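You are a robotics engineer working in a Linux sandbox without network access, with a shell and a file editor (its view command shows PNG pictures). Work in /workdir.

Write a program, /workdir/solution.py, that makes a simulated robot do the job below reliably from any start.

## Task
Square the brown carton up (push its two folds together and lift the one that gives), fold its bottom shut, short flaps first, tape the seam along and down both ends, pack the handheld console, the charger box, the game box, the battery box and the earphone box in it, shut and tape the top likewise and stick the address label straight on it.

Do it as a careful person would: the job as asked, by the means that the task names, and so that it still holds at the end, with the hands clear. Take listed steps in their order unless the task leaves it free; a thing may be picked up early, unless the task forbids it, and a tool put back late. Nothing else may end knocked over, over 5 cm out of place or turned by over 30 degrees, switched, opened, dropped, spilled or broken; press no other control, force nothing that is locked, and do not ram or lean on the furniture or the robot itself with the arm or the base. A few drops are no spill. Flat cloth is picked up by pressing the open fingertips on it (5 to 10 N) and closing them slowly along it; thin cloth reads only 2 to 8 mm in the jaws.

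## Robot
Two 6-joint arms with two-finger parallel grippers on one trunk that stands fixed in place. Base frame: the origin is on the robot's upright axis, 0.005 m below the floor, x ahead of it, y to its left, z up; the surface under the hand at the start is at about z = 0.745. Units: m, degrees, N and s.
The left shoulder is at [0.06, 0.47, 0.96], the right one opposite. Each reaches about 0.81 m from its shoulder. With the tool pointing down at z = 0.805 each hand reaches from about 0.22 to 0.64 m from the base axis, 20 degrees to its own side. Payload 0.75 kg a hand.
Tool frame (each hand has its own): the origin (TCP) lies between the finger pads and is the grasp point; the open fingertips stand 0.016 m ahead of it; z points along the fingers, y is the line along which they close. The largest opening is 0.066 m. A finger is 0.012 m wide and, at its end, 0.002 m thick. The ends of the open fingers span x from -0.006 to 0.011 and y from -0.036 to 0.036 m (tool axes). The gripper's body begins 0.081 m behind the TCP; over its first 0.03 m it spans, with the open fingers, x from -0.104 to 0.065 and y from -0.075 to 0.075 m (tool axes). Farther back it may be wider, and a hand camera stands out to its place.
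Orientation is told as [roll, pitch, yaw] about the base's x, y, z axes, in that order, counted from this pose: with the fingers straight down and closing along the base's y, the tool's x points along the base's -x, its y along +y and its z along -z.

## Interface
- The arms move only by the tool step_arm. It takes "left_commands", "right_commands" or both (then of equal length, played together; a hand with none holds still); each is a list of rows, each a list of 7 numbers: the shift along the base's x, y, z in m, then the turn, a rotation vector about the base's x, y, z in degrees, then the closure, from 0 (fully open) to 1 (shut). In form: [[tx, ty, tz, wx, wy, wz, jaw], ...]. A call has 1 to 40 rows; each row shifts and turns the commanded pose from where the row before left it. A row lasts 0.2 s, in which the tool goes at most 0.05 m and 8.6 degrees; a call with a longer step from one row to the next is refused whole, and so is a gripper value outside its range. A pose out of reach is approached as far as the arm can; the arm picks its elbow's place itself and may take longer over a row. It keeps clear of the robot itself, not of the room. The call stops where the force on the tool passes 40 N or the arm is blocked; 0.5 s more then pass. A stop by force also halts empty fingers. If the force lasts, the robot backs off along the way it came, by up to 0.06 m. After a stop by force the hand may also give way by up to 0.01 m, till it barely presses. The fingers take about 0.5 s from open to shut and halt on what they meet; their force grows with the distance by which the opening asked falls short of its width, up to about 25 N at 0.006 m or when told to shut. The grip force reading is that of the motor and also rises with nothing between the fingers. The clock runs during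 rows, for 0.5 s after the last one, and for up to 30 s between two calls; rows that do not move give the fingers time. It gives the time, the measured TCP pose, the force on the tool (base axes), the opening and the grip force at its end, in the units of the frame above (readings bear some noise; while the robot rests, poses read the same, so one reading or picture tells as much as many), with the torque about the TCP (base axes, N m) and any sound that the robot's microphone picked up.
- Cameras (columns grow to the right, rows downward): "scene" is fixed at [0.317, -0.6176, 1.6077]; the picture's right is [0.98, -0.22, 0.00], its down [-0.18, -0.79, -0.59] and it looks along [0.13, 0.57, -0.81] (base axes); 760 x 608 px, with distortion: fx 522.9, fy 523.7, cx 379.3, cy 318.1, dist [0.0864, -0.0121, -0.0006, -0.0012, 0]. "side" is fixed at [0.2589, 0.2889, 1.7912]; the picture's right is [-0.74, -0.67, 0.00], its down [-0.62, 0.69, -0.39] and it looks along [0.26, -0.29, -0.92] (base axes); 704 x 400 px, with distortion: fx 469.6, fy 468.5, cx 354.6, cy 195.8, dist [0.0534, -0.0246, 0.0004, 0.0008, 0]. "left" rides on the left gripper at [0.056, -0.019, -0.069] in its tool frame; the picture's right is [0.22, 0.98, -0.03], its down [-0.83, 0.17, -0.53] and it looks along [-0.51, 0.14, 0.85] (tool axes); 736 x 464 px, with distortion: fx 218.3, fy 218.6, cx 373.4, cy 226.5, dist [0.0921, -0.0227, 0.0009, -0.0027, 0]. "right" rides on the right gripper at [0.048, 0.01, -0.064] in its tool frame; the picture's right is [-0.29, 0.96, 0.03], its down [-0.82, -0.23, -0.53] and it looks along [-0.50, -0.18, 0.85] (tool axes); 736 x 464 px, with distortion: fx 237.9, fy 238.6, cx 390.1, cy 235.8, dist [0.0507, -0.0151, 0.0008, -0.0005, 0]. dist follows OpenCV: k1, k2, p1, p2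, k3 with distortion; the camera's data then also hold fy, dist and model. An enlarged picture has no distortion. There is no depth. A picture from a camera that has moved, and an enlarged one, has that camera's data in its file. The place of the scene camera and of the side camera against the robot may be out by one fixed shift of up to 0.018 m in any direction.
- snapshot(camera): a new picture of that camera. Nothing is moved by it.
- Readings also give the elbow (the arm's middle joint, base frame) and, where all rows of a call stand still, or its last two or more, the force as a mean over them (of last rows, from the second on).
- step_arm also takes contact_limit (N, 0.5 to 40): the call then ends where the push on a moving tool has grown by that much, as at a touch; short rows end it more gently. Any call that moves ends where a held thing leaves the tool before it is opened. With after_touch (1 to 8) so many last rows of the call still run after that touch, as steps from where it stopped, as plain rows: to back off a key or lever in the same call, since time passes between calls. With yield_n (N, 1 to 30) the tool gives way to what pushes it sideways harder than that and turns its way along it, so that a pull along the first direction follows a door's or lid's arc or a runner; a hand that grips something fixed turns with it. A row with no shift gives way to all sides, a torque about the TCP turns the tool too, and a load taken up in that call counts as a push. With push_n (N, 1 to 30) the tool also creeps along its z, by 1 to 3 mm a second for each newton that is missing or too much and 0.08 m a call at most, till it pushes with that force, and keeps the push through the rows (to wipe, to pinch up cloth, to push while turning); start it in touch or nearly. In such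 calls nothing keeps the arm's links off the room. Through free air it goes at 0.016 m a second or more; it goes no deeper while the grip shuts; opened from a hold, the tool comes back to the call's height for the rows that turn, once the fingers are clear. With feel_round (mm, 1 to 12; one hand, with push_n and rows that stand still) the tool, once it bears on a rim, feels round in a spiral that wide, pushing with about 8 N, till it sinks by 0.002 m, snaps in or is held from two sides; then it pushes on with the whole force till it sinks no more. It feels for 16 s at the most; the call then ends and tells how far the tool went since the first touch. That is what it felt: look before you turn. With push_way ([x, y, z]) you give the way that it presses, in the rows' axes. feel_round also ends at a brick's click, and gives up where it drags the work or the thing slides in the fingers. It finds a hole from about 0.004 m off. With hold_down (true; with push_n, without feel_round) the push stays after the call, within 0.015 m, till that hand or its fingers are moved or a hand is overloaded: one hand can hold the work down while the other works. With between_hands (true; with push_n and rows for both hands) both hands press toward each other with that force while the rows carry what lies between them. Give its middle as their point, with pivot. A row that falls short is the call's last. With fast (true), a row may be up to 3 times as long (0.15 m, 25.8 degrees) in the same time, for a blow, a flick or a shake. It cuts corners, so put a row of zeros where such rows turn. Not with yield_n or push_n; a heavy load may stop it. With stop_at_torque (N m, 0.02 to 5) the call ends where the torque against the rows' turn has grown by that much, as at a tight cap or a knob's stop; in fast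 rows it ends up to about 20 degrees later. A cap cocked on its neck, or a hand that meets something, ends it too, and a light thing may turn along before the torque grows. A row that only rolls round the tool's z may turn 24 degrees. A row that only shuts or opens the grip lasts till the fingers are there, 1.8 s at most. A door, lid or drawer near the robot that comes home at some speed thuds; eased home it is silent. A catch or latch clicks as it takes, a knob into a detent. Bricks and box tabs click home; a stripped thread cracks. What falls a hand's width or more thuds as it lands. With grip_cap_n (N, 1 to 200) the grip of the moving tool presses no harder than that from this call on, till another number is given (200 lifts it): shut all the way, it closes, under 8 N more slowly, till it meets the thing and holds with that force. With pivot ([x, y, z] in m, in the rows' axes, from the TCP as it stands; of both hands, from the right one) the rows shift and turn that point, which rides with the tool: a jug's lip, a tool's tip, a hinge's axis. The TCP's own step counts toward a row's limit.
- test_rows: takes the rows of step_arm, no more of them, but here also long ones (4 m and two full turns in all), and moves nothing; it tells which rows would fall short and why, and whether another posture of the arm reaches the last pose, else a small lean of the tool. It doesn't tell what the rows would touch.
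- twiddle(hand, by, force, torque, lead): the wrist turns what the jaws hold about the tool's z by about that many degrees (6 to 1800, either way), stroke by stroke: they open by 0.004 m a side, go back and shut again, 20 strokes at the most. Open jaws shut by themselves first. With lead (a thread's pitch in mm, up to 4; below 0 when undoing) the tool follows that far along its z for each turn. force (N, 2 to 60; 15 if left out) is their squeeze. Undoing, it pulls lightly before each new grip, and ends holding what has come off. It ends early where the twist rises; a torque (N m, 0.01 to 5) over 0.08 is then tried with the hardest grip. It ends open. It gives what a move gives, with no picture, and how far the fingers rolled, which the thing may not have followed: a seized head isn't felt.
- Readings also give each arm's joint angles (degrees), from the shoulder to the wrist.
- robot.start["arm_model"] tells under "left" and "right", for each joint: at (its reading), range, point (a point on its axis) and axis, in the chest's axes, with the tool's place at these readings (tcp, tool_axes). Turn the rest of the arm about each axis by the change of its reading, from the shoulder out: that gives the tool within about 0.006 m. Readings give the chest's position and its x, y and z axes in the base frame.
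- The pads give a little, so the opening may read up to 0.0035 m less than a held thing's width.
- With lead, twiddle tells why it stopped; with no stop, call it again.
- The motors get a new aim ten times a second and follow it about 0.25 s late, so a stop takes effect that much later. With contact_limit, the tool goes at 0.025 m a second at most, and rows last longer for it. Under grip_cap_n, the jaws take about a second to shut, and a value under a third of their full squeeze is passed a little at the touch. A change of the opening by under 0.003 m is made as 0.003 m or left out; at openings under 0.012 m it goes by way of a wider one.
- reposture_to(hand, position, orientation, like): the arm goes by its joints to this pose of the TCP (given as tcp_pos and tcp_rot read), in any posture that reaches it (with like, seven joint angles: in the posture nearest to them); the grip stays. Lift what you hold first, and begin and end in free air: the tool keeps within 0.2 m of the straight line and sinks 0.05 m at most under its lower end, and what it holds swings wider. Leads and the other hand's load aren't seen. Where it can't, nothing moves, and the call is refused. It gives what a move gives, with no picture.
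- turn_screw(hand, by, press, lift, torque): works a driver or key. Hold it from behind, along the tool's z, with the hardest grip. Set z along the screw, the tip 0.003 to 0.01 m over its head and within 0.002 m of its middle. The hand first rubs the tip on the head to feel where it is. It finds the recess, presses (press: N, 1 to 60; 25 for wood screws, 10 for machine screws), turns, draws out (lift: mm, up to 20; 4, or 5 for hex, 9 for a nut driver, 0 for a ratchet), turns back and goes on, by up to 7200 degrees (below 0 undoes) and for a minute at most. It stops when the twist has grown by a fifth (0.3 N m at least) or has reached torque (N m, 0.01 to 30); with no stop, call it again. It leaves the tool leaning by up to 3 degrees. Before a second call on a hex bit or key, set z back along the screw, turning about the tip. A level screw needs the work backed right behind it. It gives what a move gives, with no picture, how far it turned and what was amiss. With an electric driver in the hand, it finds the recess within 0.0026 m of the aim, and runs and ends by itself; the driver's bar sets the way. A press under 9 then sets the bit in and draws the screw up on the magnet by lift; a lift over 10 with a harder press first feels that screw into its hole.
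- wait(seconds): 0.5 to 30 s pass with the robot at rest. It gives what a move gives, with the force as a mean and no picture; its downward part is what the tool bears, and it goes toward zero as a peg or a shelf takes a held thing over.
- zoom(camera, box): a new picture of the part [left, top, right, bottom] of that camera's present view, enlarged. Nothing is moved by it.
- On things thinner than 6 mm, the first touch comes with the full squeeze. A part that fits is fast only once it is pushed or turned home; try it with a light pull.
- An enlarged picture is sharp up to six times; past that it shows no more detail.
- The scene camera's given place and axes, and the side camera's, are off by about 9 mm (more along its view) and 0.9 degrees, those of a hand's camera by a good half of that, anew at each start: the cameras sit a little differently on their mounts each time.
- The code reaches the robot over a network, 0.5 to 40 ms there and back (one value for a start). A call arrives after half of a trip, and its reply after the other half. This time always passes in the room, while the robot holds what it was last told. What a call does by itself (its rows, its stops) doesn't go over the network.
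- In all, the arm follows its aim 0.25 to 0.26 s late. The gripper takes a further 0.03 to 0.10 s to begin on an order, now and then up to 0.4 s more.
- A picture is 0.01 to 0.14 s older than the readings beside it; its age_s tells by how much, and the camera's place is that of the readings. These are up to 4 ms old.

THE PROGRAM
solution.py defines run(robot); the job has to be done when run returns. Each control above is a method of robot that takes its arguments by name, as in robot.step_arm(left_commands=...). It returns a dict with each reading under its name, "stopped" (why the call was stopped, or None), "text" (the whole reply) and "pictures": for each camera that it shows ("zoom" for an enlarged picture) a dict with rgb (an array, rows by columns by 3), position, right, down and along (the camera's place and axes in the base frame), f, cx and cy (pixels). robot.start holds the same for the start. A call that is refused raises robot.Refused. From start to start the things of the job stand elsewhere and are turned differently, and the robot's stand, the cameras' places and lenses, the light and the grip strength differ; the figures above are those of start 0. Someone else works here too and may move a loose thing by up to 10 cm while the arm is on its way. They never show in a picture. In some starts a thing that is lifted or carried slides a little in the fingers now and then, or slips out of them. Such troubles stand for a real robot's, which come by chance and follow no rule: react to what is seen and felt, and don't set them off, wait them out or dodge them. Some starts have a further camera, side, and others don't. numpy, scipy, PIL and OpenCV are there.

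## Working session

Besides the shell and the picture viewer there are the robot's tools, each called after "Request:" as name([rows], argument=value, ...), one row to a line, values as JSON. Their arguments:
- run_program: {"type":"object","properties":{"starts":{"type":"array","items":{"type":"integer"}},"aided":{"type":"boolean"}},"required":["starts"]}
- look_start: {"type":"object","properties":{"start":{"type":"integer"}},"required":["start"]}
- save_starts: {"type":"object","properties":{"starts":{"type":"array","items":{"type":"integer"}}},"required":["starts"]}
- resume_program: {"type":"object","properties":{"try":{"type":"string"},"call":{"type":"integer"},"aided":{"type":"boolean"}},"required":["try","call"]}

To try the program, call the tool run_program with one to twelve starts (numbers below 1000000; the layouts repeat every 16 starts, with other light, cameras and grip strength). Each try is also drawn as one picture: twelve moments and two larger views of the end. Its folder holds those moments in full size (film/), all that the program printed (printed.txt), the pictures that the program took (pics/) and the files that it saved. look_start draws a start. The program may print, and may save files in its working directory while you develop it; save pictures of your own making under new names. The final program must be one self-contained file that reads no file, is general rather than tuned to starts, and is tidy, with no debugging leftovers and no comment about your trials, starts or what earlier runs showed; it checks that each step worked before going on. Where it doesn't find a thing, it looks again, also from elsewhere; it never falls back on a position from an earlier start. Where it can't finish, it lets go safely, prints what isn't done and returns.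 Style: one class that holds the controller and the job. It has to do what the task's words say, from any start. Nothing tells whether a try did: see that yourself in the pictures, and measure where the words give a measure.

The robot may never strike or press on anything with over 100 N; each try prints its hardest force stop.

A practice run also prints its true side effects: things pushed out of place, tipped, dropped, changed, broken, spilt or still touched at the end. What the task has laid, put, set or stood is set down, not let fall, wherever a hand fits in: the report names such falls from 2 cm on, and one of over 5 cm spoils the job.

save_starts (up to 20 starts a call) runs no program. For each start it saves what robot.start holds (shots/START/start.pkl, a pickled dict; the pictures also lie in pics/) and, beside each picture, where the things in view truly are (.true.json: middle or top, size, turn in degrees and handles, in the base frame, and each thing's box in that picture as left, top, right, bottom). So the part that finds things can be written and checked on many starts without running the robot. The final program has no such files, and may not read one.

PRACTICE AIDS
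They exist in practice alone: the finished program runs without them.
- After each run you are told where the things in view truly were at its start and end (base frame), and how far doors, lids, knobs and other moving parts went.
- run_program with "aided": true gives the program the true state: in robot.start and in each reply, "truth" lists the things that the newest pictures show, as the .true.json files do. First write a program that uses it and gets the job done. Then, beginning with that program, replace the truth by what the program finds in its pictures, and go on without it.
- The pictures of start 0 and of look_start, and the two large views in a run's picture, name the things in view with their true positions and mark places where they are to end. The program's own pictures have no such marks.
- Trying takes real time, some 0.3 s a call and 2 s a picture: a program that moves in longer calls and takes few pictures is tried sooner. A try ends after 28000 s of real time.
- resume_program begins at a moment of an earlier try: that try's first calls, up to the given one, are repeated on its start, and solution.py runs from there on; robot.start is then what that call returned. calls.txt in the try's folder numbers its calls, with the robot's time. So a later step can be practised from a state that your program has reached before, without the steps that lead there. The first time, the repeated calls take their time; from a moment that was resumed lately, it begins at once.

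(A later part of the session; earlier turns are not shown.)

Request:
run_program(starts=[160010,160013,160014,160000,160003,160006,320010,320012,320007,320004,320011,320005])

```text
start 160010: the program ran to its end; ended at 1042 s after 579 calls; force stops 0; side effects: none; picture: runs/120_start160010/film.png
truly, at the start (base frame, m): brown carton middle [0.482, 0.24, 0.738], turned -99.0 degrees; handheld console middle [0.703, 0.539, 0.754], turned -83.0 degrees; brown carton inside top [0.438, 0.246, 0.815], turned -99.0 degrees; charger box middle [0.607, 0.56, 0.762], turned -162.0 degrees; game box middle [0.619, 0.462, 0.754], turned -46.0 degrees; battery box middle [0.524, 0.571, 0.755], turned 179.0 degrees; earphone box middle [0.496, 0.478, 0.758], turned 45.0 degrees; address label middle [0.408, -0.381, 0.82], turned -86.0 degrees; brown carton right bottom flap middle [0.371, 0.069, 0.741], turned to -0.0 degrees (shut 90.0, open 0.0); brown carton back bottom flap middle [0.372, 0.105, 0.748], turned to 0.0 degrees (shut 90.0, open 0.0); brown carton right wall middle [0.454, 0.057, 0.741], turned to 2.0 degrees (shut 90.0, open 0.0); brown carton back wall middle [0.46, 0.092, 0.748], turned to 178.0 degrees (shut 90.0, open 0.0); brown carton left bottom flap middle [0.403, 0.287, 0.745], turned to 0.0 degrees (shut 90.0, open 0.0); brown carton right top flap middle [0.539, 0.044, 0.741], turned to -0.0 degrees (shut 90.0, open 0.0); brown carton front bottom flap middle [0.394, 0.253, 0.738], turned to 0.0 degrees (shut 90.0, open 0.0); brown carton back top flap middle [0.548, 0.078, 0.748], turned to 0.0 degrees (shut 90.0, open 0.0)
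truly, at the end (base frame, m): brown carton middle [0.51, 0.037, 0.789], turned -68.0 degrees; handheld console middle [0.409, 0.075, 0.754], turned 22.0 degrees; brown carton inside top [0.438, 0.009, 0.744], turned -68.0 degrees; charger box middle [0.409, -0.009, 0.758], turned -158.0 degrees; game box middle [0.49, -0.046, 0.753], turned 21.0 degrees; battery box middle [0.475, 0.022, 0.75], turned -159.0 degrees; earphone box middle [0.477, 0.021, 0.774], turned 111.0 degrees; address label middle [0.411, -0.004, 0.842], turned -158.0 degrees; brown carton left top flap middle [0.412, 0.076, 0.836], turned to 90.0 degrees (shut 90.0, open 0.0); brown carton left wall middle [0.397, 0.111, 0.789], turned to 89.1 degrees (shut 90.0, open 0.0); brown carton back top flap middle [0.403, -0.008, 0.84], turned to 90.3 degrees (shut 90.0, open 0.0); brown carton front top flap middle [0.474, 0.023, 0.84], turned to 90.2 degrees (shut 90.0, open 0.0); brown carton left bottom flap middle [0.412, 0.076, 0.742], turned to 89.7 degrees (shut 90.0, open 0.0); brown carton back wall middle [0.368, -0.022, 0.789], turned to 90.9 degrees (shut 90.0, open 0.0); brown carton right top flap middle [0.466, -0.061, 0.836], turned to 90.0 degrees (shut 90.0, open 0.0); brown carton back bottom flap middle [0.403, -0.008, 0.738], turned to 90.0 degrees (shut 90.0, open 0.0)
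truly, parts that move: brown carton right bottom flap turns from 90 (shut) to 0 (open) degrees: -0 at the start, -0 to 141.1 on the way, 89.7 at the end; brown carton back bottom flap turns from 90 (shut) to 0 (open) degrees: 0 at the start, -2.7 to 90.3 on the way, 90 at the end; brown carton right wall turns from 90 (shut) to 0 (open) degrees: 2 at the start, 2 to 135 on the way, 89.1 at the end; brown carton back wall turns from 90 (shut) to 0 (open) degrees: 178 at the start, 45 to 178 on the way, 90.9 at the end; brown carton left bottom flap turns from 90 (shut) to 0 (open) degrees: 0 at the start, 0 to 141.1 on the way, 89.7 at the end; brown carton right top flap turns from 90 (shut) to 0 (open) degrees: -0 at the start, -0 to 141.3 on the way, 90 at the end; brown carton front bottom flap turns from 90 (shut) to 0 (open) degrees: 0 at the start, 0 to 90.3 on the way, 90 at the end; brown carton back top flap turns from 90 (shut) to 0 (open) degrees: 0 at the start, -105.1 to 90.3 on the way, 90.3 at the end
The carton is packed, taped and labelled.

start 160013: the program ran to its end; ended at 981 s after 562 calls; force stops 0; side effects: none; picture: runs/120_start160013/film.png
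truly, at the start (base frame, m): handheld console middle [0.734, 0.376, 0.761], turned 48.0 degrees; brown carton inside top [0.428, 0.131, 0.821], turned -93.0 degrees; charger box middle [0.692, 0.458, 0.768], turned -12.0 degrees; game box middle [0.622, 0.372, 0.76], turned -76.0 degrees; battery box middle [0.576, 0.541, 0.761], turned -99.0 degrees; earphone box middle [0.549, 0.429, 0.764], turned -52.0 degrees; address label middle [0.422, -0.364, 0.826], turned -88.0 degrees; brown carton back bottom flap middle [0.376, -0.017, 0.754], turned to 0.0 degrees (shut 90.0, open 0.0); brown carton back wall middle [0.465, -0.021, 0.754], turned to 178.0 degrees (shut 90.0, open 0.0); brown carton front bottom flap middle [0.384, 0.133, 0.744], turned to 0.0 degrees (shut 90.0, open 0.0); brown carton back top flap middle [0.554, -0.026, 0.754], turned to 0.0 degrees (shut 90.0, open 0.0); brown carton right top flap middle [0.548, -0.061, 0.747], turned to -0.0 degrees (shut 90.0, open 0.0); brown carton left bottom flap middle [0.39, 0.168, 0.751], turned to 0.0 degrees (shut 90.0, open 0.0); red tape gun middle [0.477, -0.244, 0.78], turned 2.0 degrees; brown carton left wall middle [0.474, 0.163, 0.751], turned to 2.0 degrees (shut 90.0, open 0.0); brown carton front top flap middle [0.561, 0.124, 0.744], turned to 0.0 degrees (shut 90.0, open 0.0)
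truly, at the end (base frame, m): brown carton middle [0.517, 0.038, 0.795], turned -68.0 degrees; handheld console middle [0.42, 0.073, 0.76], turned 24.0 degrees; brown carton inside top [0.446, 0.01, 0.75], turned -68.0 degrees; charger box middle [0.42, -0.009, 0.763], turned 22.0 degrees; game box middle [0.503, -0.044, 0.759], turned 20.0 degrees; battery box middle [0.482, 0.023, 0.756], turned 22.0 degrees; earphone box middle [0.482, 0.022, 0.78], turned -68.0 degrees; address label middle [0.422, -0.003, 0.848], turned -157.0 degrees; brown carton left top flap middle [0.419, 0.077, 0.842], turned to 90.0 degrees (shut 90.0, open 0.0); brown carton left wall middle [0.404, 0.112, 0.795], turned to 89.4 degrees (shut 90.0, open 0.0); brown carton back top flap middle [0.411, -0.006, 0.846], turned to 90.3 degrees (shut 90.0, open 0.0); brown carton front top flap middle [0.482, 0.024, 0.846], turned to 90.2 degrees (shut 90.0, open 0.0); brown carton left bottom flap middle [0.419, 0.077, 0.748], turned to 89.7 degrees (shut 90.0, open 0.0); brown carton back wall middle [0.375, -0.021, 0.795], turned to 90.6 degrees (shut 90.0, open 0.0); brown carton right top flap middle [0.474, -0.059, 0.842], turned to 90.0 degrees (shut 90.0, open 0.0); brown carton back bottom flap middle [0.411, -0.006, 0.744], turned to 90.0 degrees (shut 90.0, open 0.0)
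truly, parts that move: brown carton back bottom flap turns from 90 (shut) to 0 (open) degrees: 0 at the start, -2.1 to 90.3 on the way, 90 at the end; brown carton back wall turns from 90 (shut) to 0 (open) degrees: 178 at the start, 45 to 178 on the way, 90.6 at the end; brown carton front bottom flap turns from 90 (shut) to 0 (open) degrees: 0 at the start, 0 to 90.3 on the way, 90 at the end; brown carton back top flap turns from 90 (shut) to 0 (open) degrees: 0 at the start, -105.1 to 90.3 on the way, 90.3 at the end; brown carton right top flap turns from 90 (shut) to 0 (open) degrees: -0 at the start, -0 to 141.1 on the way, 90 at the end; brown carton left bottom flap turns from 90 (shut) to 0 (open) degrees: 0 at the start, 0 to 141.1 on the way, 89.7 at the end; brown carton left wall turns from 90 (shut) to 0 (open) degrees: 2 at the start, 2 to 90.2 on the way, 89.4 at the end; brown carton front top flap turns from 90 (shut) to 0 (open) degrees: 0 at the start, -107.5 to 90.3 on the way, 90.2 at the end
The carton is packed, taped and labelled.

start 160014: the program ran to its end; ended at 970 s after 563 calls; force stops 0; side effects: none; picture: runs/120_start160014/film.png
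truly, at the start (base frame, m): brown carton middle [0.462, 0.116, 0.737], turned -96.0 degrees; handheld console middle [0.514, 0.419, 0.753], turned -110.0 degrees; brown carton inside top [0.418, 0.121, 0.814], turned -96.0 degrees; charger box middle [0.588, 0.404, 0.762], turned 67.0 degrees; game box middle [0.607, 0.512, 0.753], turned 5.0 degrees; battery box middle [0.705, 0.376, 0.754], turned 57.0 degrees; earphone box middle [0.705, 0.504, 0.758], turned 64.0 degrees; address label middle [0.341, -0.365, 0.819], turned -101.0 degrees; brown carton back bottom flap middle [0.358, -0.023, 0.746], turned to 0.0 degrees (shut 90.0, open 0.0); brown carton right bottom flap middle [0.358, -0.059, 0.74], turned to -0.0 degrees (shut 90.0, open 0.0); brown carton back wall middle [0.446, -0.033, 0.746], turned to 178.0 degrees (shut 90.0, open 0.0); brown carton front bottom flap middle [0.374, 0.126, 0.737], turned to 0.0 degrees (shut 90.0, open 0.0); brown carton left bottom flap middle [0.382, 0.16, 0.744], turned to 0.0 degrees (shut 90.0, open 0.0); brown carton back top flap middle [0.534, -0.043, 0.746], turned to 0.0 degrees (shut 90.0, open 0.0); brown carton left wall middle [0.466, 0.151, 0.744], turned to 2.0 degrees (shut 90.0, open 0.0); brown carton front top flap middle [0.551, 0.106, 0.737], turned to 0.0 degrees (shut 90.0, open 0.0)
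truly, at the end (base frame, m): brown carton middle [0.51, 0.04, 0.788], turned -67.0 degrees; handheld console middle [0.412, 0.073, 0.753], turned -157.0 degrees; brown carton inside top [0.439, 0.01, 0.743], turned -67.0 degrees; charger box middle [0.409, -0.01, 0.757], turned 22.0 degrees; game box middle [0.491, -0.046, 0.752], turned 20.0 degrees; battery box middle [0.474, 0.022, 0.75], turned 23.0 degrees; earphone box middle [0.473, 0.021, 0.775], turned -158.0 degrees; address label middle [0.414, -0.006, 0.84], turned -158.0 degrees; brown carton left top flap middle [0.411, 0.077, 0.835], turned to 89.9 degrees (shut 90.0, open 0.0); brown carton left wall middle [0.396, 0.112, 0.788], turned to 89.3 degrees (shut 90.0, open 0.0); brown carton back top flap middle [0.404, -0.007, 0.838], turned to 90.2 degrees (shut 90.0, open 0.0); brown carton front top flap middle [0.475, 0.025, 0.838], turned to 90.2 degrees (shut 90.0, open 0.0); brown carton left bottom flap middle [0.411, 0.077, 0.741], turned to 89.7 degrees (shut 90.0, open 0.0); brown carton back wall middle [0.369, -0.022, 0.788], turned to 90.7 degrees (shut 90.0, open 0.0); brown carton right top flap middle [0.468, -0.059, 0.835], turned to 89.9 degrees (shut 90.0, open 0.0); label feeder middle [0.365, -0.371, 0.781], turned -100.0 degrees
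truly, parts that move: brown carton back bottom flap turns from 90 (shut) to 0 (open) degrees: 0 at the start, -2.5 to 90.3 on the way, 90 at the end; brown carton right bottom flap turns from 90 (shut) to 0 (open) degrees: -0 at the start, -0 to 140.3 on the way, 89.7 at the end; brown carton back wall turns from 90 (shut) to 0 (open) degrees: 178 at the start, 45 to 178 on the way, 90.7 at the end; brown carton front bottom flap turns from 90 (shut) to 0 (open) degrees: 0 at the start, 0 to 90.3 on the way, 90 at the end; brown carton left bottom flap turns from 90 (shut) to 0 (open) degrees: 0 at the start, 0 to 141.2 on the way, 89.7 at the end; brown carton back top flap turns from 90 (shut) to 0 (open) degrees: 0 at the start, -104.6 to 90.3 on the way, 90.2 at the end; brown carton left wall turns from 90 (shut) to 0 (open) degrees: 2 at the start, 2 to 89.6 on the way, 89.3 at the end; brown carton front top flap turns from 90 (shut) to 0 (open) degrees: 0 at the start, -107 to 90.3 on the way, 90.2 at the end
The carton is packed, taped and labelled.

start 160000: the program ran to its end; ended at 1001 s after 572 calls; force stops 0; side effects: none; picture: runs/120_start160000/film.png
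truly, at the start (base frame, m): brown carton middle [0.402, 0.072, 0.747], turned -82.0 degrees; handheld console middle [0.537, 0.358, 0.763], turned -112.0 degrees; brown carton inside top [0.358, 0.066, 0.824], turned -82.0 degrees; charger box middle [0.614, 0.282, 0.771], turned 17.0 degrees; game box middle [0.645, 0.416, 0.763], turned -106.0 degrees; battery box middle [0.71, 0.264, 0.764], turned -159.0 degrees; earphone box middle [0.721, 0.377, 0.767], turned 164.0 degrees; address label middle [0.314, -0.424, 0.828], turned -101.0 degrees; brown carton back bottom flap middle [0.334, -0.088, 0.756], turned to 0.0 degrees (shut 90.0, open 0.0); brown carton back wall middle [0.422, -0.076, 0.756], turned to 178.0 degrees (shut 90.0, open 0.0); brown carton front bottom flap middle [0.314, 0.06, 0.747], turned to 0.0 degrees (shut 90.0, open 0.0); brown carton left bottom flap middle [0.313, 0.096, 0.754], turned to 0.0 degrees (shut 90.0, open 0.0); brown carton back top flap middle [0.51, -0.064, 0.756], turned to 0.0 degrees (shut 90.0, open 0.0); brown carton left wall middle [0.397, 0.107, 0.754], turned to 2.0 degrees (shut 90.0, open 0.0); brown carton front top flap middle [0.49, 0.085, 0.747], turned to 0.0 degrees (shut 90.0, open 0.0); brown carton left top flap middle [0.481, 0.119, 0.754], turned to 0.0 degrees (shut 90.0, open 0.0)
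truly, at the end (base frame, m): brown carton middle [0.515, 0.04, 0.798], turned -67.0 degrees; handheld console middle [0.417, 0.074, 0.762], turned -159.0 degrees; brown carton inside top [0.444, 0.01, 0.753], turned -67.0 degrees; charger box middle [0.417, -0.008, 0.766], turned 22.0 degrees; game box middle [0.499, -0.043, 0.762], turned 21.0 degrees; battery box middle [0.479, 0.027, 0.759], turned -158.0 degrees; earphone box middle [0.476, 0.023, 0.783], turned -157.0 degrees; address label middle [0.419, -0.003, 0.85], turned -158.0 degrees; brown carton left top flap middle [0.415, 0.077, 0.844], turned to 90.0 degrees (shut 90.0, open 0.0); brown carton left wall middle [0.4, 0.112, 0.798], turned to 89.5 degrees (shut 90.0, open 0.0); brown carton back top flap middle [0.409, -0.006, 0.848], turned to 90.3 degrees (shut 90.0, open 0.0); brown carton front top flap middle [0.479, 0.025, 0.848], turned to 90.2 degrees (shut 90.0, open 0.0); brown carton left bottom flap middle [0.415, 0.077, 0.751], turned to 89.7 degrees (shut 90.0, open 0.0); brown carton back wall middle [0.374, -0.021, 0.798], turned to 90.5 degrees (shut 90.0, open 0.0); brown carton right top flap middle [0.473, -0.058, 0.844], turned to 90.0 degrees (shut 90.0, open 0.0); brown carton back bottom flap middle [0.409, -0.006, 0.747], turned to 90.0 degrees (shut 90.0, open 0.0)
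truly, parts that move: brown carton back bottom flap turns from 90 (shut) to 0 (open) degrees: 0 at the start, -2.7 to 90.3 on the way, 90 at the end; brown carton back wall turns from 90 (shut) to 0 (open) degrees: 178 at the start, 45 to 178 on the way, 90.5 at the end; brown carton front bottom flap turns from 90 (shut) to 0 (open) degrees: 0 at the start, 0 to 90.3 on the way, 90 at the end; brown carton left bottom flap turns from 90 (shut) to 0 (open) degrees: 0 at the start, 0 to 141.1 on the way, 89.7 at the end; brown carton back top flap turns from 90 (shut) to 0 (open) degrees: 0 at the start, -106.9 to 90.3 on the way, 90.3 at the end; brown carton left wall turns from 90 (shut) to 0 (open) degrees: 2 at the start, 2 to 91.1 on the way, 89.5 at the end; brown carton front top flap turns from 90 (shut) to 0 (open) degrees: 0 at the start, -104.7 to 90.3 on the way, 90.2 at the end; brown carton left top flap turns from 90 (shut) to 0 (open) degrees: 0 at the start, 0 to 140.8 on the way, 90 at the end
The carton is packed, taped and labelled.

start 160003: the program ran to its end; ended at 1019 s after 586 calls; force stops 0; side effects: none; picture: runs/120_start160003/film.png
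truly, at the start (base frame, m): handheld console middle [0.553, 0.242, 0.767], turned 154.0 degrees; brown carton inside top [0.444, 0.053, 0.827], turned -101.0 degrees; charger box middle [0.658, 0.319, 0.773], turned -67.0 degrees; game box middle [0.548, 0.349, 0.766], turned -35.0 degrees; battery box middle [0.68, 0.433, 0.767], turned 139.0 degrees; earphone box middle [0.575, 0.472, 0.769], turned -85.0 degrees; address label middle [0.291, -0.361, 0.832], turned -104.0 degrees; brown carton back bottom flap middle [0.371, -0.086, 0.76], turned to 0.0 degrees (shut 90.0, open 0.0); brown carton front bottom flap middle [0.4, 0.061, 0.751], turned to 0.0 degrees (shut 90.0, open 0.0); brown carton left bottom flap middle [0.411, 0.095, 0.757], turned to 0.0 degrees (shut 90.0, open 0.0); brown carton right bottom flap middle [0.368, -0.121, 0.753], turned to -0.0 degrees (shut 90.0, open 0.0); brown carton back wall middle [0.458, -0.103, 0.76], turned to 178.0 degrees (shut 90.0, open 0.0); brown carton left wall middle [0.494, 0.079, 0.757], turned to 2.0 degrees (shut 90.0, open 0.0); brown carton back top flap middle [0.545, -0.12, 0.76], turned to 0.0 degrees (shut 90.0, open 0.0); brown carton front top flap middle [0.574, 0.027, 0.751], turned to 0.0 degrees (shut 90.0, open 0.0); brown carton left top flap middle [0.577, 0.062, 0.757], turned to 0.0 degrees (shut 90.0, open 0.0)
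truly, at the end (base frame, m): brown carton middle [0.506, 0.037, 0.801], turned -68.0 degrees; handheld console middle [0.413, 0.071, 0.766], turned -158.0 degrees; brown carton inside top [0.435, 0.008, 0.757], turned -68.0 degrees; charger box middle [0.409, -0.011, 0.769], turned 22.0 degrees; game box middle [0.492, -0.047, 0.765], turned 19.0 degrees; battery box middle [0.472, 0.023, 0.762], turned -159.0 degrees; earphone box middle [0.472, 0.022, 0.784], turned -69.0 degrees; address label middle [0.411, -0.001, 0.854], turned -158.0 degrees; brown carton left top flap middle [0.408, 0.076, 0.848], turned to 90.0 degrees (shut 90.0, open 0.0); brown carton left wall middle [0.394, 0.111, 0.801], turned to 89.5 degrees (shut 90.0, open 0.0); brown carton back top flap middle [0.399, -0.007, 0.852], turned to 90.3 degrees (shut 90.0, open 0.0); brown carton front top flap middle [0.471, 0.022, 0.852], turned to 90.2 degrees (shut 90.0, open 0.0); brown carton left bottom flap middle [0.408, 0.076, 0.754], turned to 89.7 degrees (shut 90.0, open 0.0); brown carton back wall middle [0.364, -0.021, 0.801], turned to 90.5 degrees (shut 90.0, open 0.0); brown carton right top flap middle [0.462, -0.061, 0.848], turned to 90.0 degrees (shut 90.0, open 0.0); label feeder middle [0.315, -0.368, 0.794], turned -103.0 degrees
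truly, parts that move: brown carton back bottom flap turns from 90 (shut) to 0 (open) degrees: 0 at the start, -2.5 to 90.3 on the way, 90 at the end; brown carton front bottom flap turns from 90 (shut) to 0 (open) degrees: 0 at the start, -1.1 to 90.3 on the way, 90 at the end; brown carton left bottom flap turns from 90 (shut) to 0 (open) degrees: 0 at the start, 0 to 141.3 on the way, 89.7 at the end; brown carton right bottom flap turns from 90 (shut) to 0 (open) degrees: -0 at the start, -0.1 to 140.8 on the way, 89.7 at the end; brown carton back wall turns from 90 (shut) to 0 (open) degrees: 178 at the start, 45 to 178 on the way, 90.5 at the end; brown carton left wall turns from 90 (shut) to 0 (open) degrees: 2 at the start, 2 to 89.7 on the way, 89.5 at the end; brown carton back top flap turns from 90 (shut) to 0 (open) degrees: 0 at the start, -104.4 to 90.3 on the way, 90.3 at the end; brown carton front top flap turns from 90 (shut) to 0 (open) degrees: 0 at the start, -106.4 to 90.3 on the way, 90.2 at the end
The carton is packed, taped and labelled.

start 160006: the program ran to its end; ended at 920 s after 517 calls; force stops 0; side effects: none; picture: runs/120_start160006/film.png
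truly, at the start (base frame, m): brown carton middle [0.469, 0.156, 0.74], turned -95.0 degrees; handheld console middle [0.311, 0.454, 0.756], turned 94.0 degrees; brown carton inside top [0.425, 0.16, 0.817], turned -95.0 degrees; charger box middle [0.391, 0.411, 0.763], turned -95.0 degrees; game box middle [0.377, 0.539, 0.755], turned -41.0 degrees; battery box middle [0.486, 0.427, 0.756], turned 58.0 degrees; earphone box middle [0.504, 0.542, 0.759], turned -32.0 degrees; address label middle [0.461, -0.351, 0.821], turned -83.0 degrees; brown carton back bottom flap middle [0.368, 0.015, 0.749], turned to 0.0 degrees (shut 90.0, open 0.0); brown carton right bottom flap middle [0.368, -0.021, 0.743], turned to -0.0 degrees (shut 90.0, open 0.0); brown carton front bottom flap middle [0.381, 0.164, 0.74], turned to 0.0 degrees (shut 90.0, open 0.0); brown carton back wall middle [0.456, 0.007, 0.749], turned to 178.0 degrees (shut 90.0, open 0.0); brown carton right wall middle [0.453, -0.028, 0.743], turned to 2.0 degrees (shut 90.0, open 0.0); brown carton left bottom flap middle [0.388, 0.199, 0.746], turned to 0.0 degrees (shut 90.0, open 0.0); black job board middle [0.413, 0.493, 0.742], turned -84.0 degrees; brown carton left wall middle [0.472, 0.191, 0.746], turned to 2.0 degrees (shut 90.0, open 0.0)
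truly, at the end (base frame, m): brown carton middle [0.51, 0.038, 0.791], turned -68.0 degrees; handheld console middle [0.41, 0.072, 0.755], turned -158.0 degrees; brown carton inside top [0.439, 0.009, 0.746], turned -68.0 degrees; charger box middle [0.411, -0.01, 0.759], turned -158.0 degrees; game box middle [0.496, -0.045, 0.755], turned 20.0 degrees; battery box middle [0.474, 0.024, 0.752], turned 22.0 degrees; earphone box middle [0.476, 0.026, 0.775], turned 23.0 degrees; address label middle [0.413, 0.001, 0.843], turned -157.0 degrees; brown carton left top flap middle [0.412, 0.077, 0.837], turned to 90.0 degrees (shut 90.0, open 0.0); brown carton left wall middle [0.397, 0.112, 0.791], turned to 89.5 degrees (shut 90.0, open 0.0); brown carton back top flap middle [0.404, -0.007, 0.841], turned to 90.3 degrees (shut 90.0, open 0.0); brown carton front top flap middle [0.475, 0.024, 0.841], turned to 90.2 degrees (shut 90.0, open 0.0); brown carton left bottom flap middle [0.412, 0.077, 0.744], turned to 89.7 degrees (shut 90.0, open 0.0); brown carton back wall middle [0.369, -0.021, 0.791], turned to 90.5 degrees (shut 90.0, open 0.0); brown carton right top flap middle [0.467, -0.06, 0.837], turned to 90.0 degrees (shut 90.0, open 0.0); brown carton back bottom flap middle [0.404, -0.007, 0.74], turned to 90.0 degrees (shut 90.0, open 0.0)
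truly, parts that move: brown carton back bottom flap turns from 90 (shut) to 0 (open) degrees: 0 at the start, -2.8 to 90.3 on the way, 90 at the end; brown carton right bottom flap turns from 90 (shut) to 0 (open) degrees: -0 at the start, -0 to 140.4 on the way, 89.7 at the end; brown carton front bottom flap turns from 90 (shut) to 0 (open) degrees: 0 at the start, 0 to 90.3 on the way, 90 at the end; brown carton back wall turns from 90 (shut) to 0 (open) degrees: 178 at the start, 45 to 178 on the way, 90.5 at the end; brown carton right wall turns from 90 (shut) to 0 (open) degrees: 2 at the start, 2 to 135 on the way, 89.5 at the end; brown carton left bottom flap turns from 90 (shut) to 0 (open) degrees: 0 at the start, 0 to 141.4 on the way, 89.7 at the end; brown carton left wall turns from 90 (shut) to 0 (open) degrees: 2 at the start, 2 to 90 on the way, 89.5 at the end; brown carton left top flap turns from 90 (shut) to 0 (open) degrees: 0 at the start, 0 to 141.2 on the way, 90 at the end
The carton is packed, taped and labelled.

start 320010: the program ran to its end; ended at 987 s after 563 calls; force stops 0; side effects: none; picture: runs/120_start320010/film.png
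truly, at the start (base frame, m): handheld console middle [0.703, 0.539, 0.754], turned -83.0 degrees; brown carton inside top [0.438, 0.246, 0.815], turned -99.0 degrees; charger box middle [0.607, 0.56, 0.762], turned -162.0 degrees; game box middle [0.619, 0.462, 0.754], turned -46.0 degrees; battery box middle [0.524, 0.571, 0.755], turned 179.0 degrees; earphone box middle [0.496, 0.478, 0.758], turned 45.0 degrees; address label middle [0.408, -0.381, 0.82], turned -86.0 degrees; brown carton right bottom flap middle [0.371, 0.069, 0.741], turned to -0.0 degrees (shut 90.0, open 0.0); brown carton back bottom flap middle [0.372, 0.105, 0.748], turned to 0.0 degrees (shut 90.0, open 0.0); brown carton right wall middle [0.454, 0.057, 0.741], turned to 2.0 degrees (shut 90.0, open 0.0); brown carton back wall middle [0.46, 0.092, 0.748], turned to 178.0 degrees (shut 90.0, open 0.0); brown carton front bottom flap middle [0.394, 0.253, 0.738], turned to 0.0 degrees (shut 90.0, open 0.0); brown carton left bottom flap middle [0.403, 0.287, 0.745], turned to 0.0 degrees (shut 90.0, open 0.0); brown carton right top flap middle [0.539, 0.044, 0.741], turned to -0.0 degrees (shut 90.0, open 0.0); brown carton back top flap middle [0.548, 0.078, 0.748], turned to 0.0 degrees (shut 90.0, open 0.0); brown carton left wall middle [0.487, 0.274, 0.745], turned to 2.0 degrees (shut 90.0, open 0.0)
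truly, at the end (base frame, m): brown carton middle [0.512, 0.041, 0.789], turned -67.0 degrees; handheld console middle [0.412, 0.076, 0.754], turned 22.0 degrees; brown carton inside top [0.441, 0.011, 0.744], turned -67.0 degrees; charger box middle [0.411, -0.012, 0.758], turned -160.0 degrees; game box middle [0.498, -0.043, 0.753], turned 19.0 degrees; battery box middle [0.475, 0.025, 0.75], turned -158.0 degrees; earphone box middle [0.476, 0.022, 0.774], turned 113.0 degrees; address label middle [0.415, 0.002, 0.842], turned -157.0 degrees; brown carton left top flap middle [0.413, 0.078, 0.836], turned to 89.9 degrees (shut 90.0, open 0.0); brown carton left wall middle [0.398, 0.113, 0.789], turned to 88.9 degrees (shut 90.0, open 0.0); brown carton back top flap middle [0.406, -0.006, 0.84], turned to 90.2 degrees (shut 90.0, open 0.0); brown carton front top flap middle [0.476, 0.027, 0.84], turned to 90.2 degrees (shut 90.0, open 0.0); brown carton back wall middle [0.371, -0.021, 0.789], turned to 91.1 degrees (shut 90.0, open 0.0); brown carton left bottom flap middle [0.413, 0.078, 0.742], turned to 89.7 degrees (shut 90.0, open 0.0); brown carton right top flap middle [0.47, -0.058, 0.836], turned to 89.9 degrees (shut 90.0, open 0.0); brown carton back bottom flap middle [0.406, -0.006, 0.738], turned to 90.0 degrees (shut 90.0, open 0.0)
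truly, parts that move: brown carton right bottom flap turns from 90 (shut) to 0 (open) degrees: -0 at the start, -0 to 140.9 on the way, 89.8 at the end; brown carton back bottom flap turns from 90 (shut) to 0 (open) degrees: 0 at the start, -2.6 to 90.3 on the way, 90 at the end; brown carton right wall turns from 90 (shut) to 0 (open) degrees: 2 at the start, 2 to 135 on the way, 88.9 at the end; brown carton back wall turns from 90 (shut) to 0 (open) degrees: 178 at the start, 45 to 178 on the way, 91.1 at the end; brown carton front bottom flap turns from 90 (shut) to 0 (open) degrees: 0 at the start, 0 to 90.3 on the way, 90 at the end; brown carton left bottom flap turns from 90 (shut) to 0 (open) degrees: 0 at the start, 0 to 141.5 on the way, 89.7 at the end; brown carton right top flap turns from 90 (shut) to 0 (open) degrees: -0 at the start, -0 to 141.5 on the way, 89.9 at the end; brown carton back top flap turns from 90 (shut) to 0 (open) degrees: 0 at the start, -104.7 to 90.3 on the way, 90.2 at the end
The carton is packed, taped and labelled.

start 320012: the program ran to its end; ended at 798 s after 485 calls; force stops 4, the hardest at 40 N; side effects: none; picture: runs/120_start320012/film.png
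truly, at the start (base frame, m): brown carton middle [0.41, 0.163, 0.746], turned -71.0 degrees; handheld console middle [0.452, 0.543, 0.762], turned -89.0 degrees; brown carton inside top [0.368, 0.148, 0.822], turned -71.0 degrees; charger box middle [0.362, 0.587, 0.768], turned -131.0 degrees; game box middle [0.354, 0.485, 0.76], turned 161.0 degrees; battery box middle [0.258, 0.606, 0.761], turned -165.0 degrees; earphone box middle [0.245, 0.485, 0.764], turned 23.0 degrees; address label middle [0.408, -0.341, 0.827], turned -72.0 degrees; brown carton back bottom flap middle [0.376, -0.008, 0.755], turned to 0.0 degrees (shut 90.0, open 0.0); brown carton right bottom flap middle [0.391, -0.04, 0.748], turned to -0.0 degrees (shut 90.0, open 0.0); brown carton back wall middle [0.46, 0.021, 0.755], turned to 178.0 degrees (shut 90.0, open 0.0); brown carton right wall middle [0.471, -0.012, 0.748], turned to 2.0 degrees (shut 90.0, open 0.0); brown carton front bottom flap middle [0.326, 0.133, 0.746], turned to 0.0 degrees (shut 90.0, open 0.0); brown carton left bottom flap middle [0.318, 0.168, 0.752], turned to 0.0 degrees (shut 90.0, open 0.0); brown carton left wall middle [0.399, 0.196, 0.752], turned to 2.0 degrees (shut 90.0, open 0.0); brown carton back top flap middle [0.543, 0.05, 0.755], turned to 0.0 degrees (shut 90.0, open 0.0)
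truly, at the end (base frame, m): brown carton middle [0.414, 0.107, 0.796], turned -22.0 degrees; handheld console middle [0.322, 0.067, 0.761], turned 62.0 degrees; brown carton inside top [0.385, 0.036, 0.752], turned -22.0 degrees; charger box middle [0.379, 0.001, 0.764], turned 66.0 degrees; game box middle [0.466, 0.038, 0.76], turned -115.0 degrees; battery box middle [0.395, 0.075, 0.757], turned -116.0 degrees; earphone box middle [0.355, 0.059, 0.788], turned -31.0 degrees; address label middle [0.408, -0.341, 0.827], turned -72.0 degrees; brown carton back top flap middle [0.356, -0.038, 0.885], turned to -3.0 degrees (shut 90.0, open 0.0); brown carton front top flap middle [0.416, 0.112, 0.885], turned to -8.2 degrees (shut 90.0, open 0.0); brown carton left top flap middle [0.316, 0.064, 0.853], turned to 75.1 degrees (shut 90.0, open 0.0); brown carton back wall middle [0.357, -0.036, 0.796], turned to 90.7 degrees (shut 90.0, open 0.0); brown carton left wall middle [0.282, 0.078, 0.796], turned to 89.3 degrees (shut 90.0, open 0.0); brown carton right top flap middle [0.454, 0.007, 0.846], turned to 84.8 degrees (shut 90.0, open 0.0); red tape gun middle [0.436, -0.208, 0.781], turned 7.0 degrees; label feeder middle [0.433, -0.333, 0.789], turned -72.0 degrees
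truly, parts that move: brown carton back bottom flap turns from 90 (shut) to 0 (open) degrees: 0 at the start, -2.8 to 90.3 on the way, 90 at the end; brown carton right bottom flap turns from 90 (shut) to 0 (open) degrees: -0 at the start, -0 to 140.8 on the way, 89.7 at the end; brown carton back wall turns from 90 (shut) to 0 (open) degrees: 178 at the start, 45 to 178 on the way, 90.7 at the end; brown carton right wall turns from 90 (shut) to 0 (open) degrees: 2 at the start, 2 to 135 on the way, 89.3 at the end; brown carton front bottom flap turns from 90 (shut) to 0 (open) degrees: 0 at the start, -0.3 to 90.3 on the way, 90 at the end; brown carton left bottom flap turns from 90 (shut) to 0 (open) degrees: 0 at the start, 0 to 141.3 on the way, 89.7 at the end; brown carton left wall turns from 90 (shut) to 0 (open) degrees: 2 at the start, 2 to 90.2 on the way, 89.3 at the end; brown carton back top flap turns from 90 (shut) to 0 (open) degrees: 0 at the start, -106.5 to 13.2 on the way, -3 at the end
Stopped because the arms were stopped: stopped in row 11 (right hand): the force on the tool passed its limit at 40 N (the readings are from after the stop); the commanded pose is now the measured one. Not done: fold the top's long flaps, tape the top, stick the label on, put the gun back.

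start 320007: the program ran to its end; ended at 1029 s after 587 calls; force stops 0; side effects: none; picture: runs/120_start320007/film.png
truly, at the start (base frame, m): brown carton middle [0.51, 0.07, 0.742], turned -101.0 degrees; handheld console middle [0.452, 0.36, 0.757], turned -81.0 degrees; brown carton inside top [0.466, 0.079, 0.818], turned -101.0 degrees; charger box middle [0.537, 0.267, 0.765], turned -8.0 degrees; game box middle [0.545, 0.402, 0.757], turned -137.0 degrees; battery box middle [0.629, 0.257, 0.758], turned 106.0 degrees; earphone box middle [0.669, 0.34, 0.761], turned 43.0 degrees; address label middle [0.345, -0.392, 0.823], turned -92.0 degrees; brown carton back bottom flap middle [0.393, -0.059, 0.751], turned to 0.0 degrees (shut 90.0, open 0.0); brown carton right bottom flap middle [0.39, -0.094, 0.744], turned to -0.0 degrees (shut 90.0, open 0.0); brown carton front bottom flap middle [0.423, 0.088, 0.742], turned to 0.0 degrees (shut 90.0, open 0.0); brown carton back wall middle [0.48, -0.077, 0.751], turned to 178.0 degrees (shut 90.0, open 0.0); brown carton left bottom flap middle [0.433, 0.121, 0.748], turned to 0.0 degrees (shut 90.0, open 0.0); brown carton right wall middle [0.473, -0.111, 0.744], turned to 2.0 degrees (shut 90.0, open 0.0); brown carton left wall middle [0.517, 0.105, 0.748], turned to 2.0 degrees (shut 90.0, open 0.0); black job board middle [0.574, 0.337, 0.744], turned -101.0 degrees
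truly, at the end (base frame, m): brown carton middle [0.506, 0.039, 0.792], turned -67.0 degrees; handheld console middle [0.409, 0.072, 0.756], turned 22.0 degrees; brown carton inside top [0.435, 0.01, 0.748], turned -67.0 degrees; charger box middle [0.409, -0.009, 0.761], turned 23.0 degrees; game box middle [0.493, -0.046, 0.756], turned -160.0 degrees; battery box middle [0.47, 0.024, 0.754], turned 23.0 degrees; earphone box middle [0.471, 0.025, 0.778], turned 113.0 degrees; address label middle [0.413, -0.001, 0.845], turned -156.0 degrees; brown carton left top flap middle [0.407, 0.077, 0.839], turned to 89.9 degrees (shut 90.0, open 0.0); brown carton left wall middle [0.392, 0.112, 0.792], turned to 89.4 degrees (shut 90.0, open 0.0); brown carton back top flap middle [0.4, -0.007, 0.843], turned to 90.2 degrees (shut 90.0, open 0.0); brown carton front top flap middle [0.471, 0.024, 0.843], turned to 90.2 degrees (shut 90.0, open 0.0); brown carton back wall middle [0.365, -0.022, 0.792], turned to 90.6 degrees (shut 90.0, open 0.0); brown carton left bottom flap middle [0.407, 0.077, 0.745], turned to 89.7 degrees (shut 90.0, open 0.0); brown carton right top flap middle [0.464, -0.059, 0.839], turned to 89.9 degrees (shut 90.0, open 0.0); brown carton back bottom flap middle [0.4, -0.007, 0.742], turned to 90.0 degrees (shut 90.0, open 0.0)
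truly, parts that move: brown carton back bottom flap turns from 90 (shut) to 0 (open) degrees: 0 at the start, -2.2 to 90.3 on the way, 90 at the end; brown carton right bottom flap turns from 90 (shut) to 0 (open) degrees: -0 at the start, -0 to 140.8 on the way, 89.7 at the end; brown carton front bottom flap turns from 90 (shut) to 0 (open) degrees: 0 at the start, -1.5 to 90.3 on the way, 90 at the end; brown carton back wall turns from 90 (shut) to 0 (open) degrees: 178 at the start, 45 to 178 on the way, 90.6 at the end; brown carton left bottom flap turns from 90 (shut) to 0 (open) degrees: 0 at the start, 0 to 141.6 on the way, 89.7 at the end; brown carton right wall turns from 90 (shut) to 0 (open) degrees: 2 at the start, 2 to 135 on the way, 89.4 at the end; brown carton left wall turns from 90 (shut) to 0 (open) degrees: 2 at the start, 2 to 89.6 on the way, 89.4 at the end; brown carton right top flap turns from 90 (shut) to 0 (open) degrees: -0 at the start, -0 to 141.4 on the way, 89.9 at the end
The carton is packed, taped and labelled.

start 320004: the program ran to its end; ended at 969 s after 547 calls; force stops 0; side effects: none; picture: runs/120_start320004/film.png
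truly, at the start (base frame, m): brown carton middle [0.49, 0.021, 0.75], turned -118.0 degrees; handheld console middle [0.514, 0.368, 0.766], turned 40.0 degrees; brown carton inside top [0.451, 0.042, 0.827], turned -118.0 degrees; charger box middle [0.584, 0.288, 0.772], turned -168.0 degrees; game box middle [0.631, 0.424, 0.765], turned -134.0 degrees; battery box middle [0.688, 0.3, 0.766], turned 154.0 degrees; earphone box middle [0.73, 0.36, 0.769], turned 10.0 degrees; address label middle [0.354, -0.453, 0.831], turned -106.0 degrees; brown carton back bottom flap middle [0.341, -0.069, 0.759], turned to 0.0 degrees (shut 90.0, open 0.0); brown carton back wall middle [0.419, -0.111, 0.759], turned to 178.0 degrees (shut 90.0, open 0.0); brown carton front bottom flap middle [0.412, 0.063, 0.75], turned to 0.0 degrees (shut 90.0, open 0.0); brown carton left bottom flap middle [0.432, 0.092, 0.756], turned to 0.0 degrees (shut 90.0, open 0.0); brown carton left wall middle [0.507, 0.052, 0.756], turned to 2.0 degrees (shut 90.0, open 0.0); brown carton back top flap middle [0.497, -0.153, 0.759], turned to 0.0 degrees (shut 90.0, open 0.0); brown carton front top flap middle [0.568, -0.021, 0.75], turned to 0.0 degrees (shut 90.0, open 0.0); brown carton left top flap middle [0.581, 0.012, 0.756], turned to 0.0 degrees (shut 90.0, open 0.0)
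truly, at the end (base frame, m): brown carton middle [0.509, 0.037, 0.801], turned -68.0 degrees; handheld console middle [0.409, 0.071, 0.765], turned 21.0 degrees; brown carton inside top [0.437, 0.008, 0.756], turned -68.0 degrees; charger box middle [0.408, -0.009, 0.768], turned -158.0 degrees; game box middle [0.489, -0.051, 0.764], turned 19.0 degrees; battery box middle [0.471, 0.02, 0.761], turned -159.0 degrees; earphone box middle [0.473, 0.023, 0.783], turned 22.0 degrees; address label middle [0.414, -0.005, 0.853], turned -158.0 degrees; brown carton left top flap middle [0.41, 0.076, 0.847], turned to 90.0 degrees (shut 90.0, open 0.0); brown carton left wall middle [0.395, 0.111, 0.801], turned to 89.6 degrees (shut 90.0, open 0.0); brown carton back top flap middle [0.402, -0.007, 0.851], turned to 90.3 degrees (shut 90.0, open 0.0); brown carton front top flap middle [0.473, 0.023, 0.851], turned to 90.2 degrees (shut 90.0, open 0.0); brown carton back wall middle [0.367, -0.022, 0.801], turned to 90.4 degrees (shut 90.0, open 0.0); brown carton left bottom flap middle [0.41, 0.076, 0.754], turned to 89.7 degrees (shut 90.0, open 0.0); brown carton right top flap middle [0.465, -0.061, 0.847], turned to 90.0 degrees (shut 90.0, open 0.0); brown carton back bottom flap middle [0.402, -0.007, 0.75], turned to 90.0 degrees (shut 90.0, open 0.0)
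truly, parts that move: brown carton back bottom flap turns from 90 (shut) to 0 (open) degrees: 0 at the start, -2.4 to 90.3 on the way, 90 at the end; brown carton back wall turns from 90 (shut) to 0 (open) degrees: 178 at the start, 45 to 178 on the way, 90.4 at the end; brown carton front bottom flap turns from 90 (shut) to 0 (open) degrees: 0 at the start, -1 to 90.3 on the way, 90 at the end; brown carton left bottom flap turns from 90 (shut) to 0 (open) degrees: 0 at the start, -0.1 to 141.2 on the way, 89.7 at the end; brown carton left wall turns from 90 (shut) to 0 (open) degrees: 2 at the start, 2 to 90.2 on the way, 89.6 at the end; brown carton back top flap turns from 90 (shut) to 0 (open) degrees: 0 at the start, -106 to 90.3 on the way, 90.3 at the end; brown carton front top flap turns from 90 (shut) to 0 (open) degrees: 0 at the start, -108.7 to 90.3 on the way, 90.2 at the end; brown carton left top flap turns from 90 (shut) to 0 (open) degrees: 0 at the start, 0 to 141.1 on the way, 90 at the end
The carton is packed, taped and labelled.

start 320011: the program ran to its end; ended at 1129 s after 629 calls; force stops 0; side effects: none; picture: runs/120_start320011/film.png
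truly, at the start (base frame, m): brown carton middle [0.381, 0.1, 0.736], turned -90.0 degrees; handheld console middle [0.709, 0.311, 0.752], turned -112.0 degrees; brown carton inside top [0.336, 0.1, 0.813], turned -90.0 degrees; charger box middle [0.627, 0.412, 0.758], turned 138.0 degrees; game box middle [0.57, 0.315, 0.751], turned 171.0 degrees; battery box middle [0.541, 0.457, 0.752], turned 17.0 degrees; earphone box middle [0.489, 0.376, 0.755], turned -109.0 degrees; address label middle [0.339, -0.36, 0.818], turned -92.0 degrees; brown carton back wall middle [0.38, -0.05, 0.745], turned to 178.0 degrees (shut 90.0, open 0.0); brown carton back bottom flap middle [0.291, -0.05, 0.745], turned to 0.0 degrees (shut 90.0, open 0.0); brown carton right wall middle [0.379, -0.085, 0.739], turned to 2.0 degrees (shut 90.0, open 0.0); brown carton right bottom flap middle [0.295, -0.085, 0.739], turned to -0.0 degrees (shut 90.0, open 0.0); brown carton back top flap middle [0.469, -0.051, 0.745], turned to 0.0 degrees (shut 90.0, open 0.0); brown carton front bottom flap middle [0.292, 0.1, 0.736], turned to 0.0 degrees (shut 90.0, open 0.0); brown carton left wall middle [0.381, 0.135, 0.743], turned to 2.0 degrees (shut 90.0, open 0.0); brown carton left bottom flap middle [0.296, 0.135, 0.743], turned to 0.0 degrees (shut 90.0, open 0.0)
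truly, at the end (base frame, m): brown carton middle [0.513, 0.04, 0.787], turned -67.0 degrees; handheld console middle [0.415, 0.075, 0.751], turned -157.0 degrees; brown carton inside top [0.442, 0.011, 0.742], turned -67.0 degrees; charger box middle [0.416, -0.009, 0.754], turned -157.0 degrees; game box middle [0.495, -0.043, 0.75], turned -159.0 degrees; battery box middle [0.479, 0.024, 0.747], turned 22.0 degrees; earphone box middle [0.48, 0.024, 0.769], turned -67.0 degrees; address label middle [0.417, 0.003, 0.839], turned -157.0 degrees; brown carton left top flap middle [0.414, 0.078, 0.834], turned to 89.9 degrees (shut 90.0, open 0.0); brown carton left wall middle [0.399, 0.113, 0.787], turned to 89.5 degrees (shut 90.0, open 0.0); brown carton back top flap middle [0.407, -0.005, 0.837], turned to 90.2 degrees (shut 90.0, open 0.0); brown carton front top flap middle [0.478, 0.025, 0.837], turned to 90.2 degrees (shut 90.0, open 0.0); brown carton left bottom flap middle [0.414, 0.078, 0.74], turned to 89.7 degrees (shut 90.0, open 0.0); brown carton back wall middle [0.372, -0.02, 0.787], turned to 90.5 degrees (shut 90.0, open 0.0); brown carton right top flap middle [0.471, -0.058, 0.834], turned to 89.9 degrees (shut 90.0, open 0.0); brown carton back bottom flap middle [0.407, -0.005, 0.736], turned to 90.0 degrees (shut 90.0, open 0.0)
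truly, parts that move: brown carton back wall turns from 90 (shut) to 0 (open) degrees: 178 at the start, 45 to 178 on the way, 90.5 at the end; brown carton back bottom flap turns from 90 (shut) to 0 (open) degrees: 0 at the start, -2.2 to 90.3 on the way, 90 at the end; brown carton right wall turns from 90 (shut) to 0 (open) degrees: 2 at the start, 2 to 135 on the way, 89.5 at the end; brown carton right bottom flap turns from 90 (shut) to 0 (open) degrees: -0 at the start, -0 to 140.5 on the way, 89.7 at the end; brown carton back top flap turns from 90 (shut) to 0 (open) degrees: 0 at the start, -105.2 to 90.3 on the way, 90.2 at the end; brown carton front bottom flap turns from 90 (shut) to 0 (open) degrees: 0 at the start, 0 to 90.3 on the way, 90 at the end; brown carton left wall turns from 90 (shut) to 0 (open) degrees: 2 at the start, 2 to 89.7 on the way, 89.5 at the end; brown carton left bottom flap turns from 90 (shut) to 0 (open) degrees: 0 at the start, 0 to 142 on the way, 89.7 at the end
The carton is packed, taped and labelled.

start 320005: the program ran to its end; ended at 931 s after 517 calls; force stops 0; side effects: none; picture: runs/120_start320005/film.png
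truly, at the start (base frame, m): brown carton middle [0.47, 0.054, 0.746], turned -92.0 degrees; handheld console middle [0.485, 0.475, 0.762], turned 163.0 degrees; brown carton inside top [0.425, 0.055, 0.823], turned -92.0 degrees; charger box middle [0.451, 0.376, 0.769], turned 103.0 degrees; game box middle [0.564, 0.378, 0.761], turned 110.0 degrees; battery box middle [0.482, 0.258, 0.762], turned -174.0 degrees; earphone box middle [0.587, 0.277, 0.765], turned -155.0 degrees; address label middle [0.418, -0.393, 0.828], turned -88.0 degrees; brown carton back bottom flap middle [0.377, -0.093, 0.755], turned to 0.0 degrees (shut 90.0, open 0.0); brown carton front bottom flap middle [0.381, 0.057, 0.746], turned to 0.0 degrees (shut 90.0, open 0.0); brown carton right bottom flap middle [0.379, -0.128, 0.749], turned to -0.0 degrees (shut 90.0, open 0.0); brown carton left bottom flap middle [0.386, 0.092, 0.753], turned to 0.0 degrees (shut 90.0, open 0.0); brown carton back wall middle [0.465, -0.096, 0.755], turned to 178.0 degrees (shut 90.0, open 0.0); brown carton right wall middle [0.464, -0.131, 0.749], turned to 2.0 degrees (shut 90.0, open 0.0); brown carton left wall middle [0.471, 0.089, 0.753], turned to 2.0 degrees (shut 90.0, open 0.0); black job board middle [0.542, 0.367, 0.748], turned -172.0 degrees
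truly, at the end (base frame, m): brown carton middle [0.512, 0.04, 0.797], turned -67.0 degrees; handheld console middle [0.416, 0.074, 0.762], turned -158.0 degrees; brown carton inside top [0.441, 0.011, 0.752], turned -67.0 degrees; charger box middle [0.416, -0.009, 0.764], turned -157.0 degrees; game box middle [0.499, -0.042, 0.76], turned -158.0 degrees; battery box middle [0.477, 0.025, 0.758], turned 22.0 degrees; earphone box middle [0.477, 0.025, 0.78], turned -158.0 degrees; address label middle [0.416, -0.002, 0.849], turned -155.0 degrees; brown carton left top flap middle [0.414, 0.078, 0.844], turned to 90.0 degrees (shut 90.0, open 0.0); brown carton left wall middle [0.398, 0.113, 0.797], turned to 89.3 degrees (shut 90.0, open 0.0); brown carton back top flap middle [0.406, -0.006, 0.847], turned to 90.3 degrees (shut 90.0, open 0.0); brown carton front top flap middle [0.477, 0.026, 0.847], turned to 90.2 degrees (shut 90.0, open 0.0); brown carton left bottom flap middle [0.414, 0.078, 0.75], turned to 89.7 degrees (shut 90.0, open 0.0); brown carton back wall middle [0.371, -0.02, 0.797], turned to 90.7 degrees (shut 90.0, open 0.0); brown carton right top flap middle [0.47, -0.058, 0.844], turned to 90.0 degrees (shut 90.0, open 0.0); brown carton back bottom flap middle [0.406, -0.006, 0.746], turned to 90.0 degrees (shut 90.0, open 0.0)
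truly, parts that move: brown carton back bottom flap turns from 90 (shut) to 0 (open) degrees: 0 at the start, -2.9 to 90.3 on the way, 90 at the end; brown carton front bottom flap turns from 90 (shut) to 0 (open) degrees: 0 at the start, 0 to 90.3 on the way, 90 at the end; brown carton right bottom flap turns from 90 (shut) to 0 (open) degrees: -0 at the start, -0 to 141.2 on the way, 89.7 at the end; brown carton left bottom flap turns from 90 (shut) to 0 (open) degrees: 0 at the start, 0 to 142 on the way, 89.7 at the end; brown carton back wall turns from 90 (shut) to 0 (open) degrees: 178 at the start, 45 to 178 on the way, 90.7 at the end; brown carton right wall turns from 90 (shut) to 0 (open) degrees: 2 at the start, 2 to 135 on the way, 89.3 at the end; brown carton left wall turns from 90 (shut) to 0 (open) degrees: 2 at the start, 2 to 135 on the way, 89.3 at the end; brown carton back top flap turns from 90 (shut) to 0 (open) degrees: 0 at the start, -106 to 90.3 on the way, 90.3 at the end
The carton is packed, taped and labelled.
```

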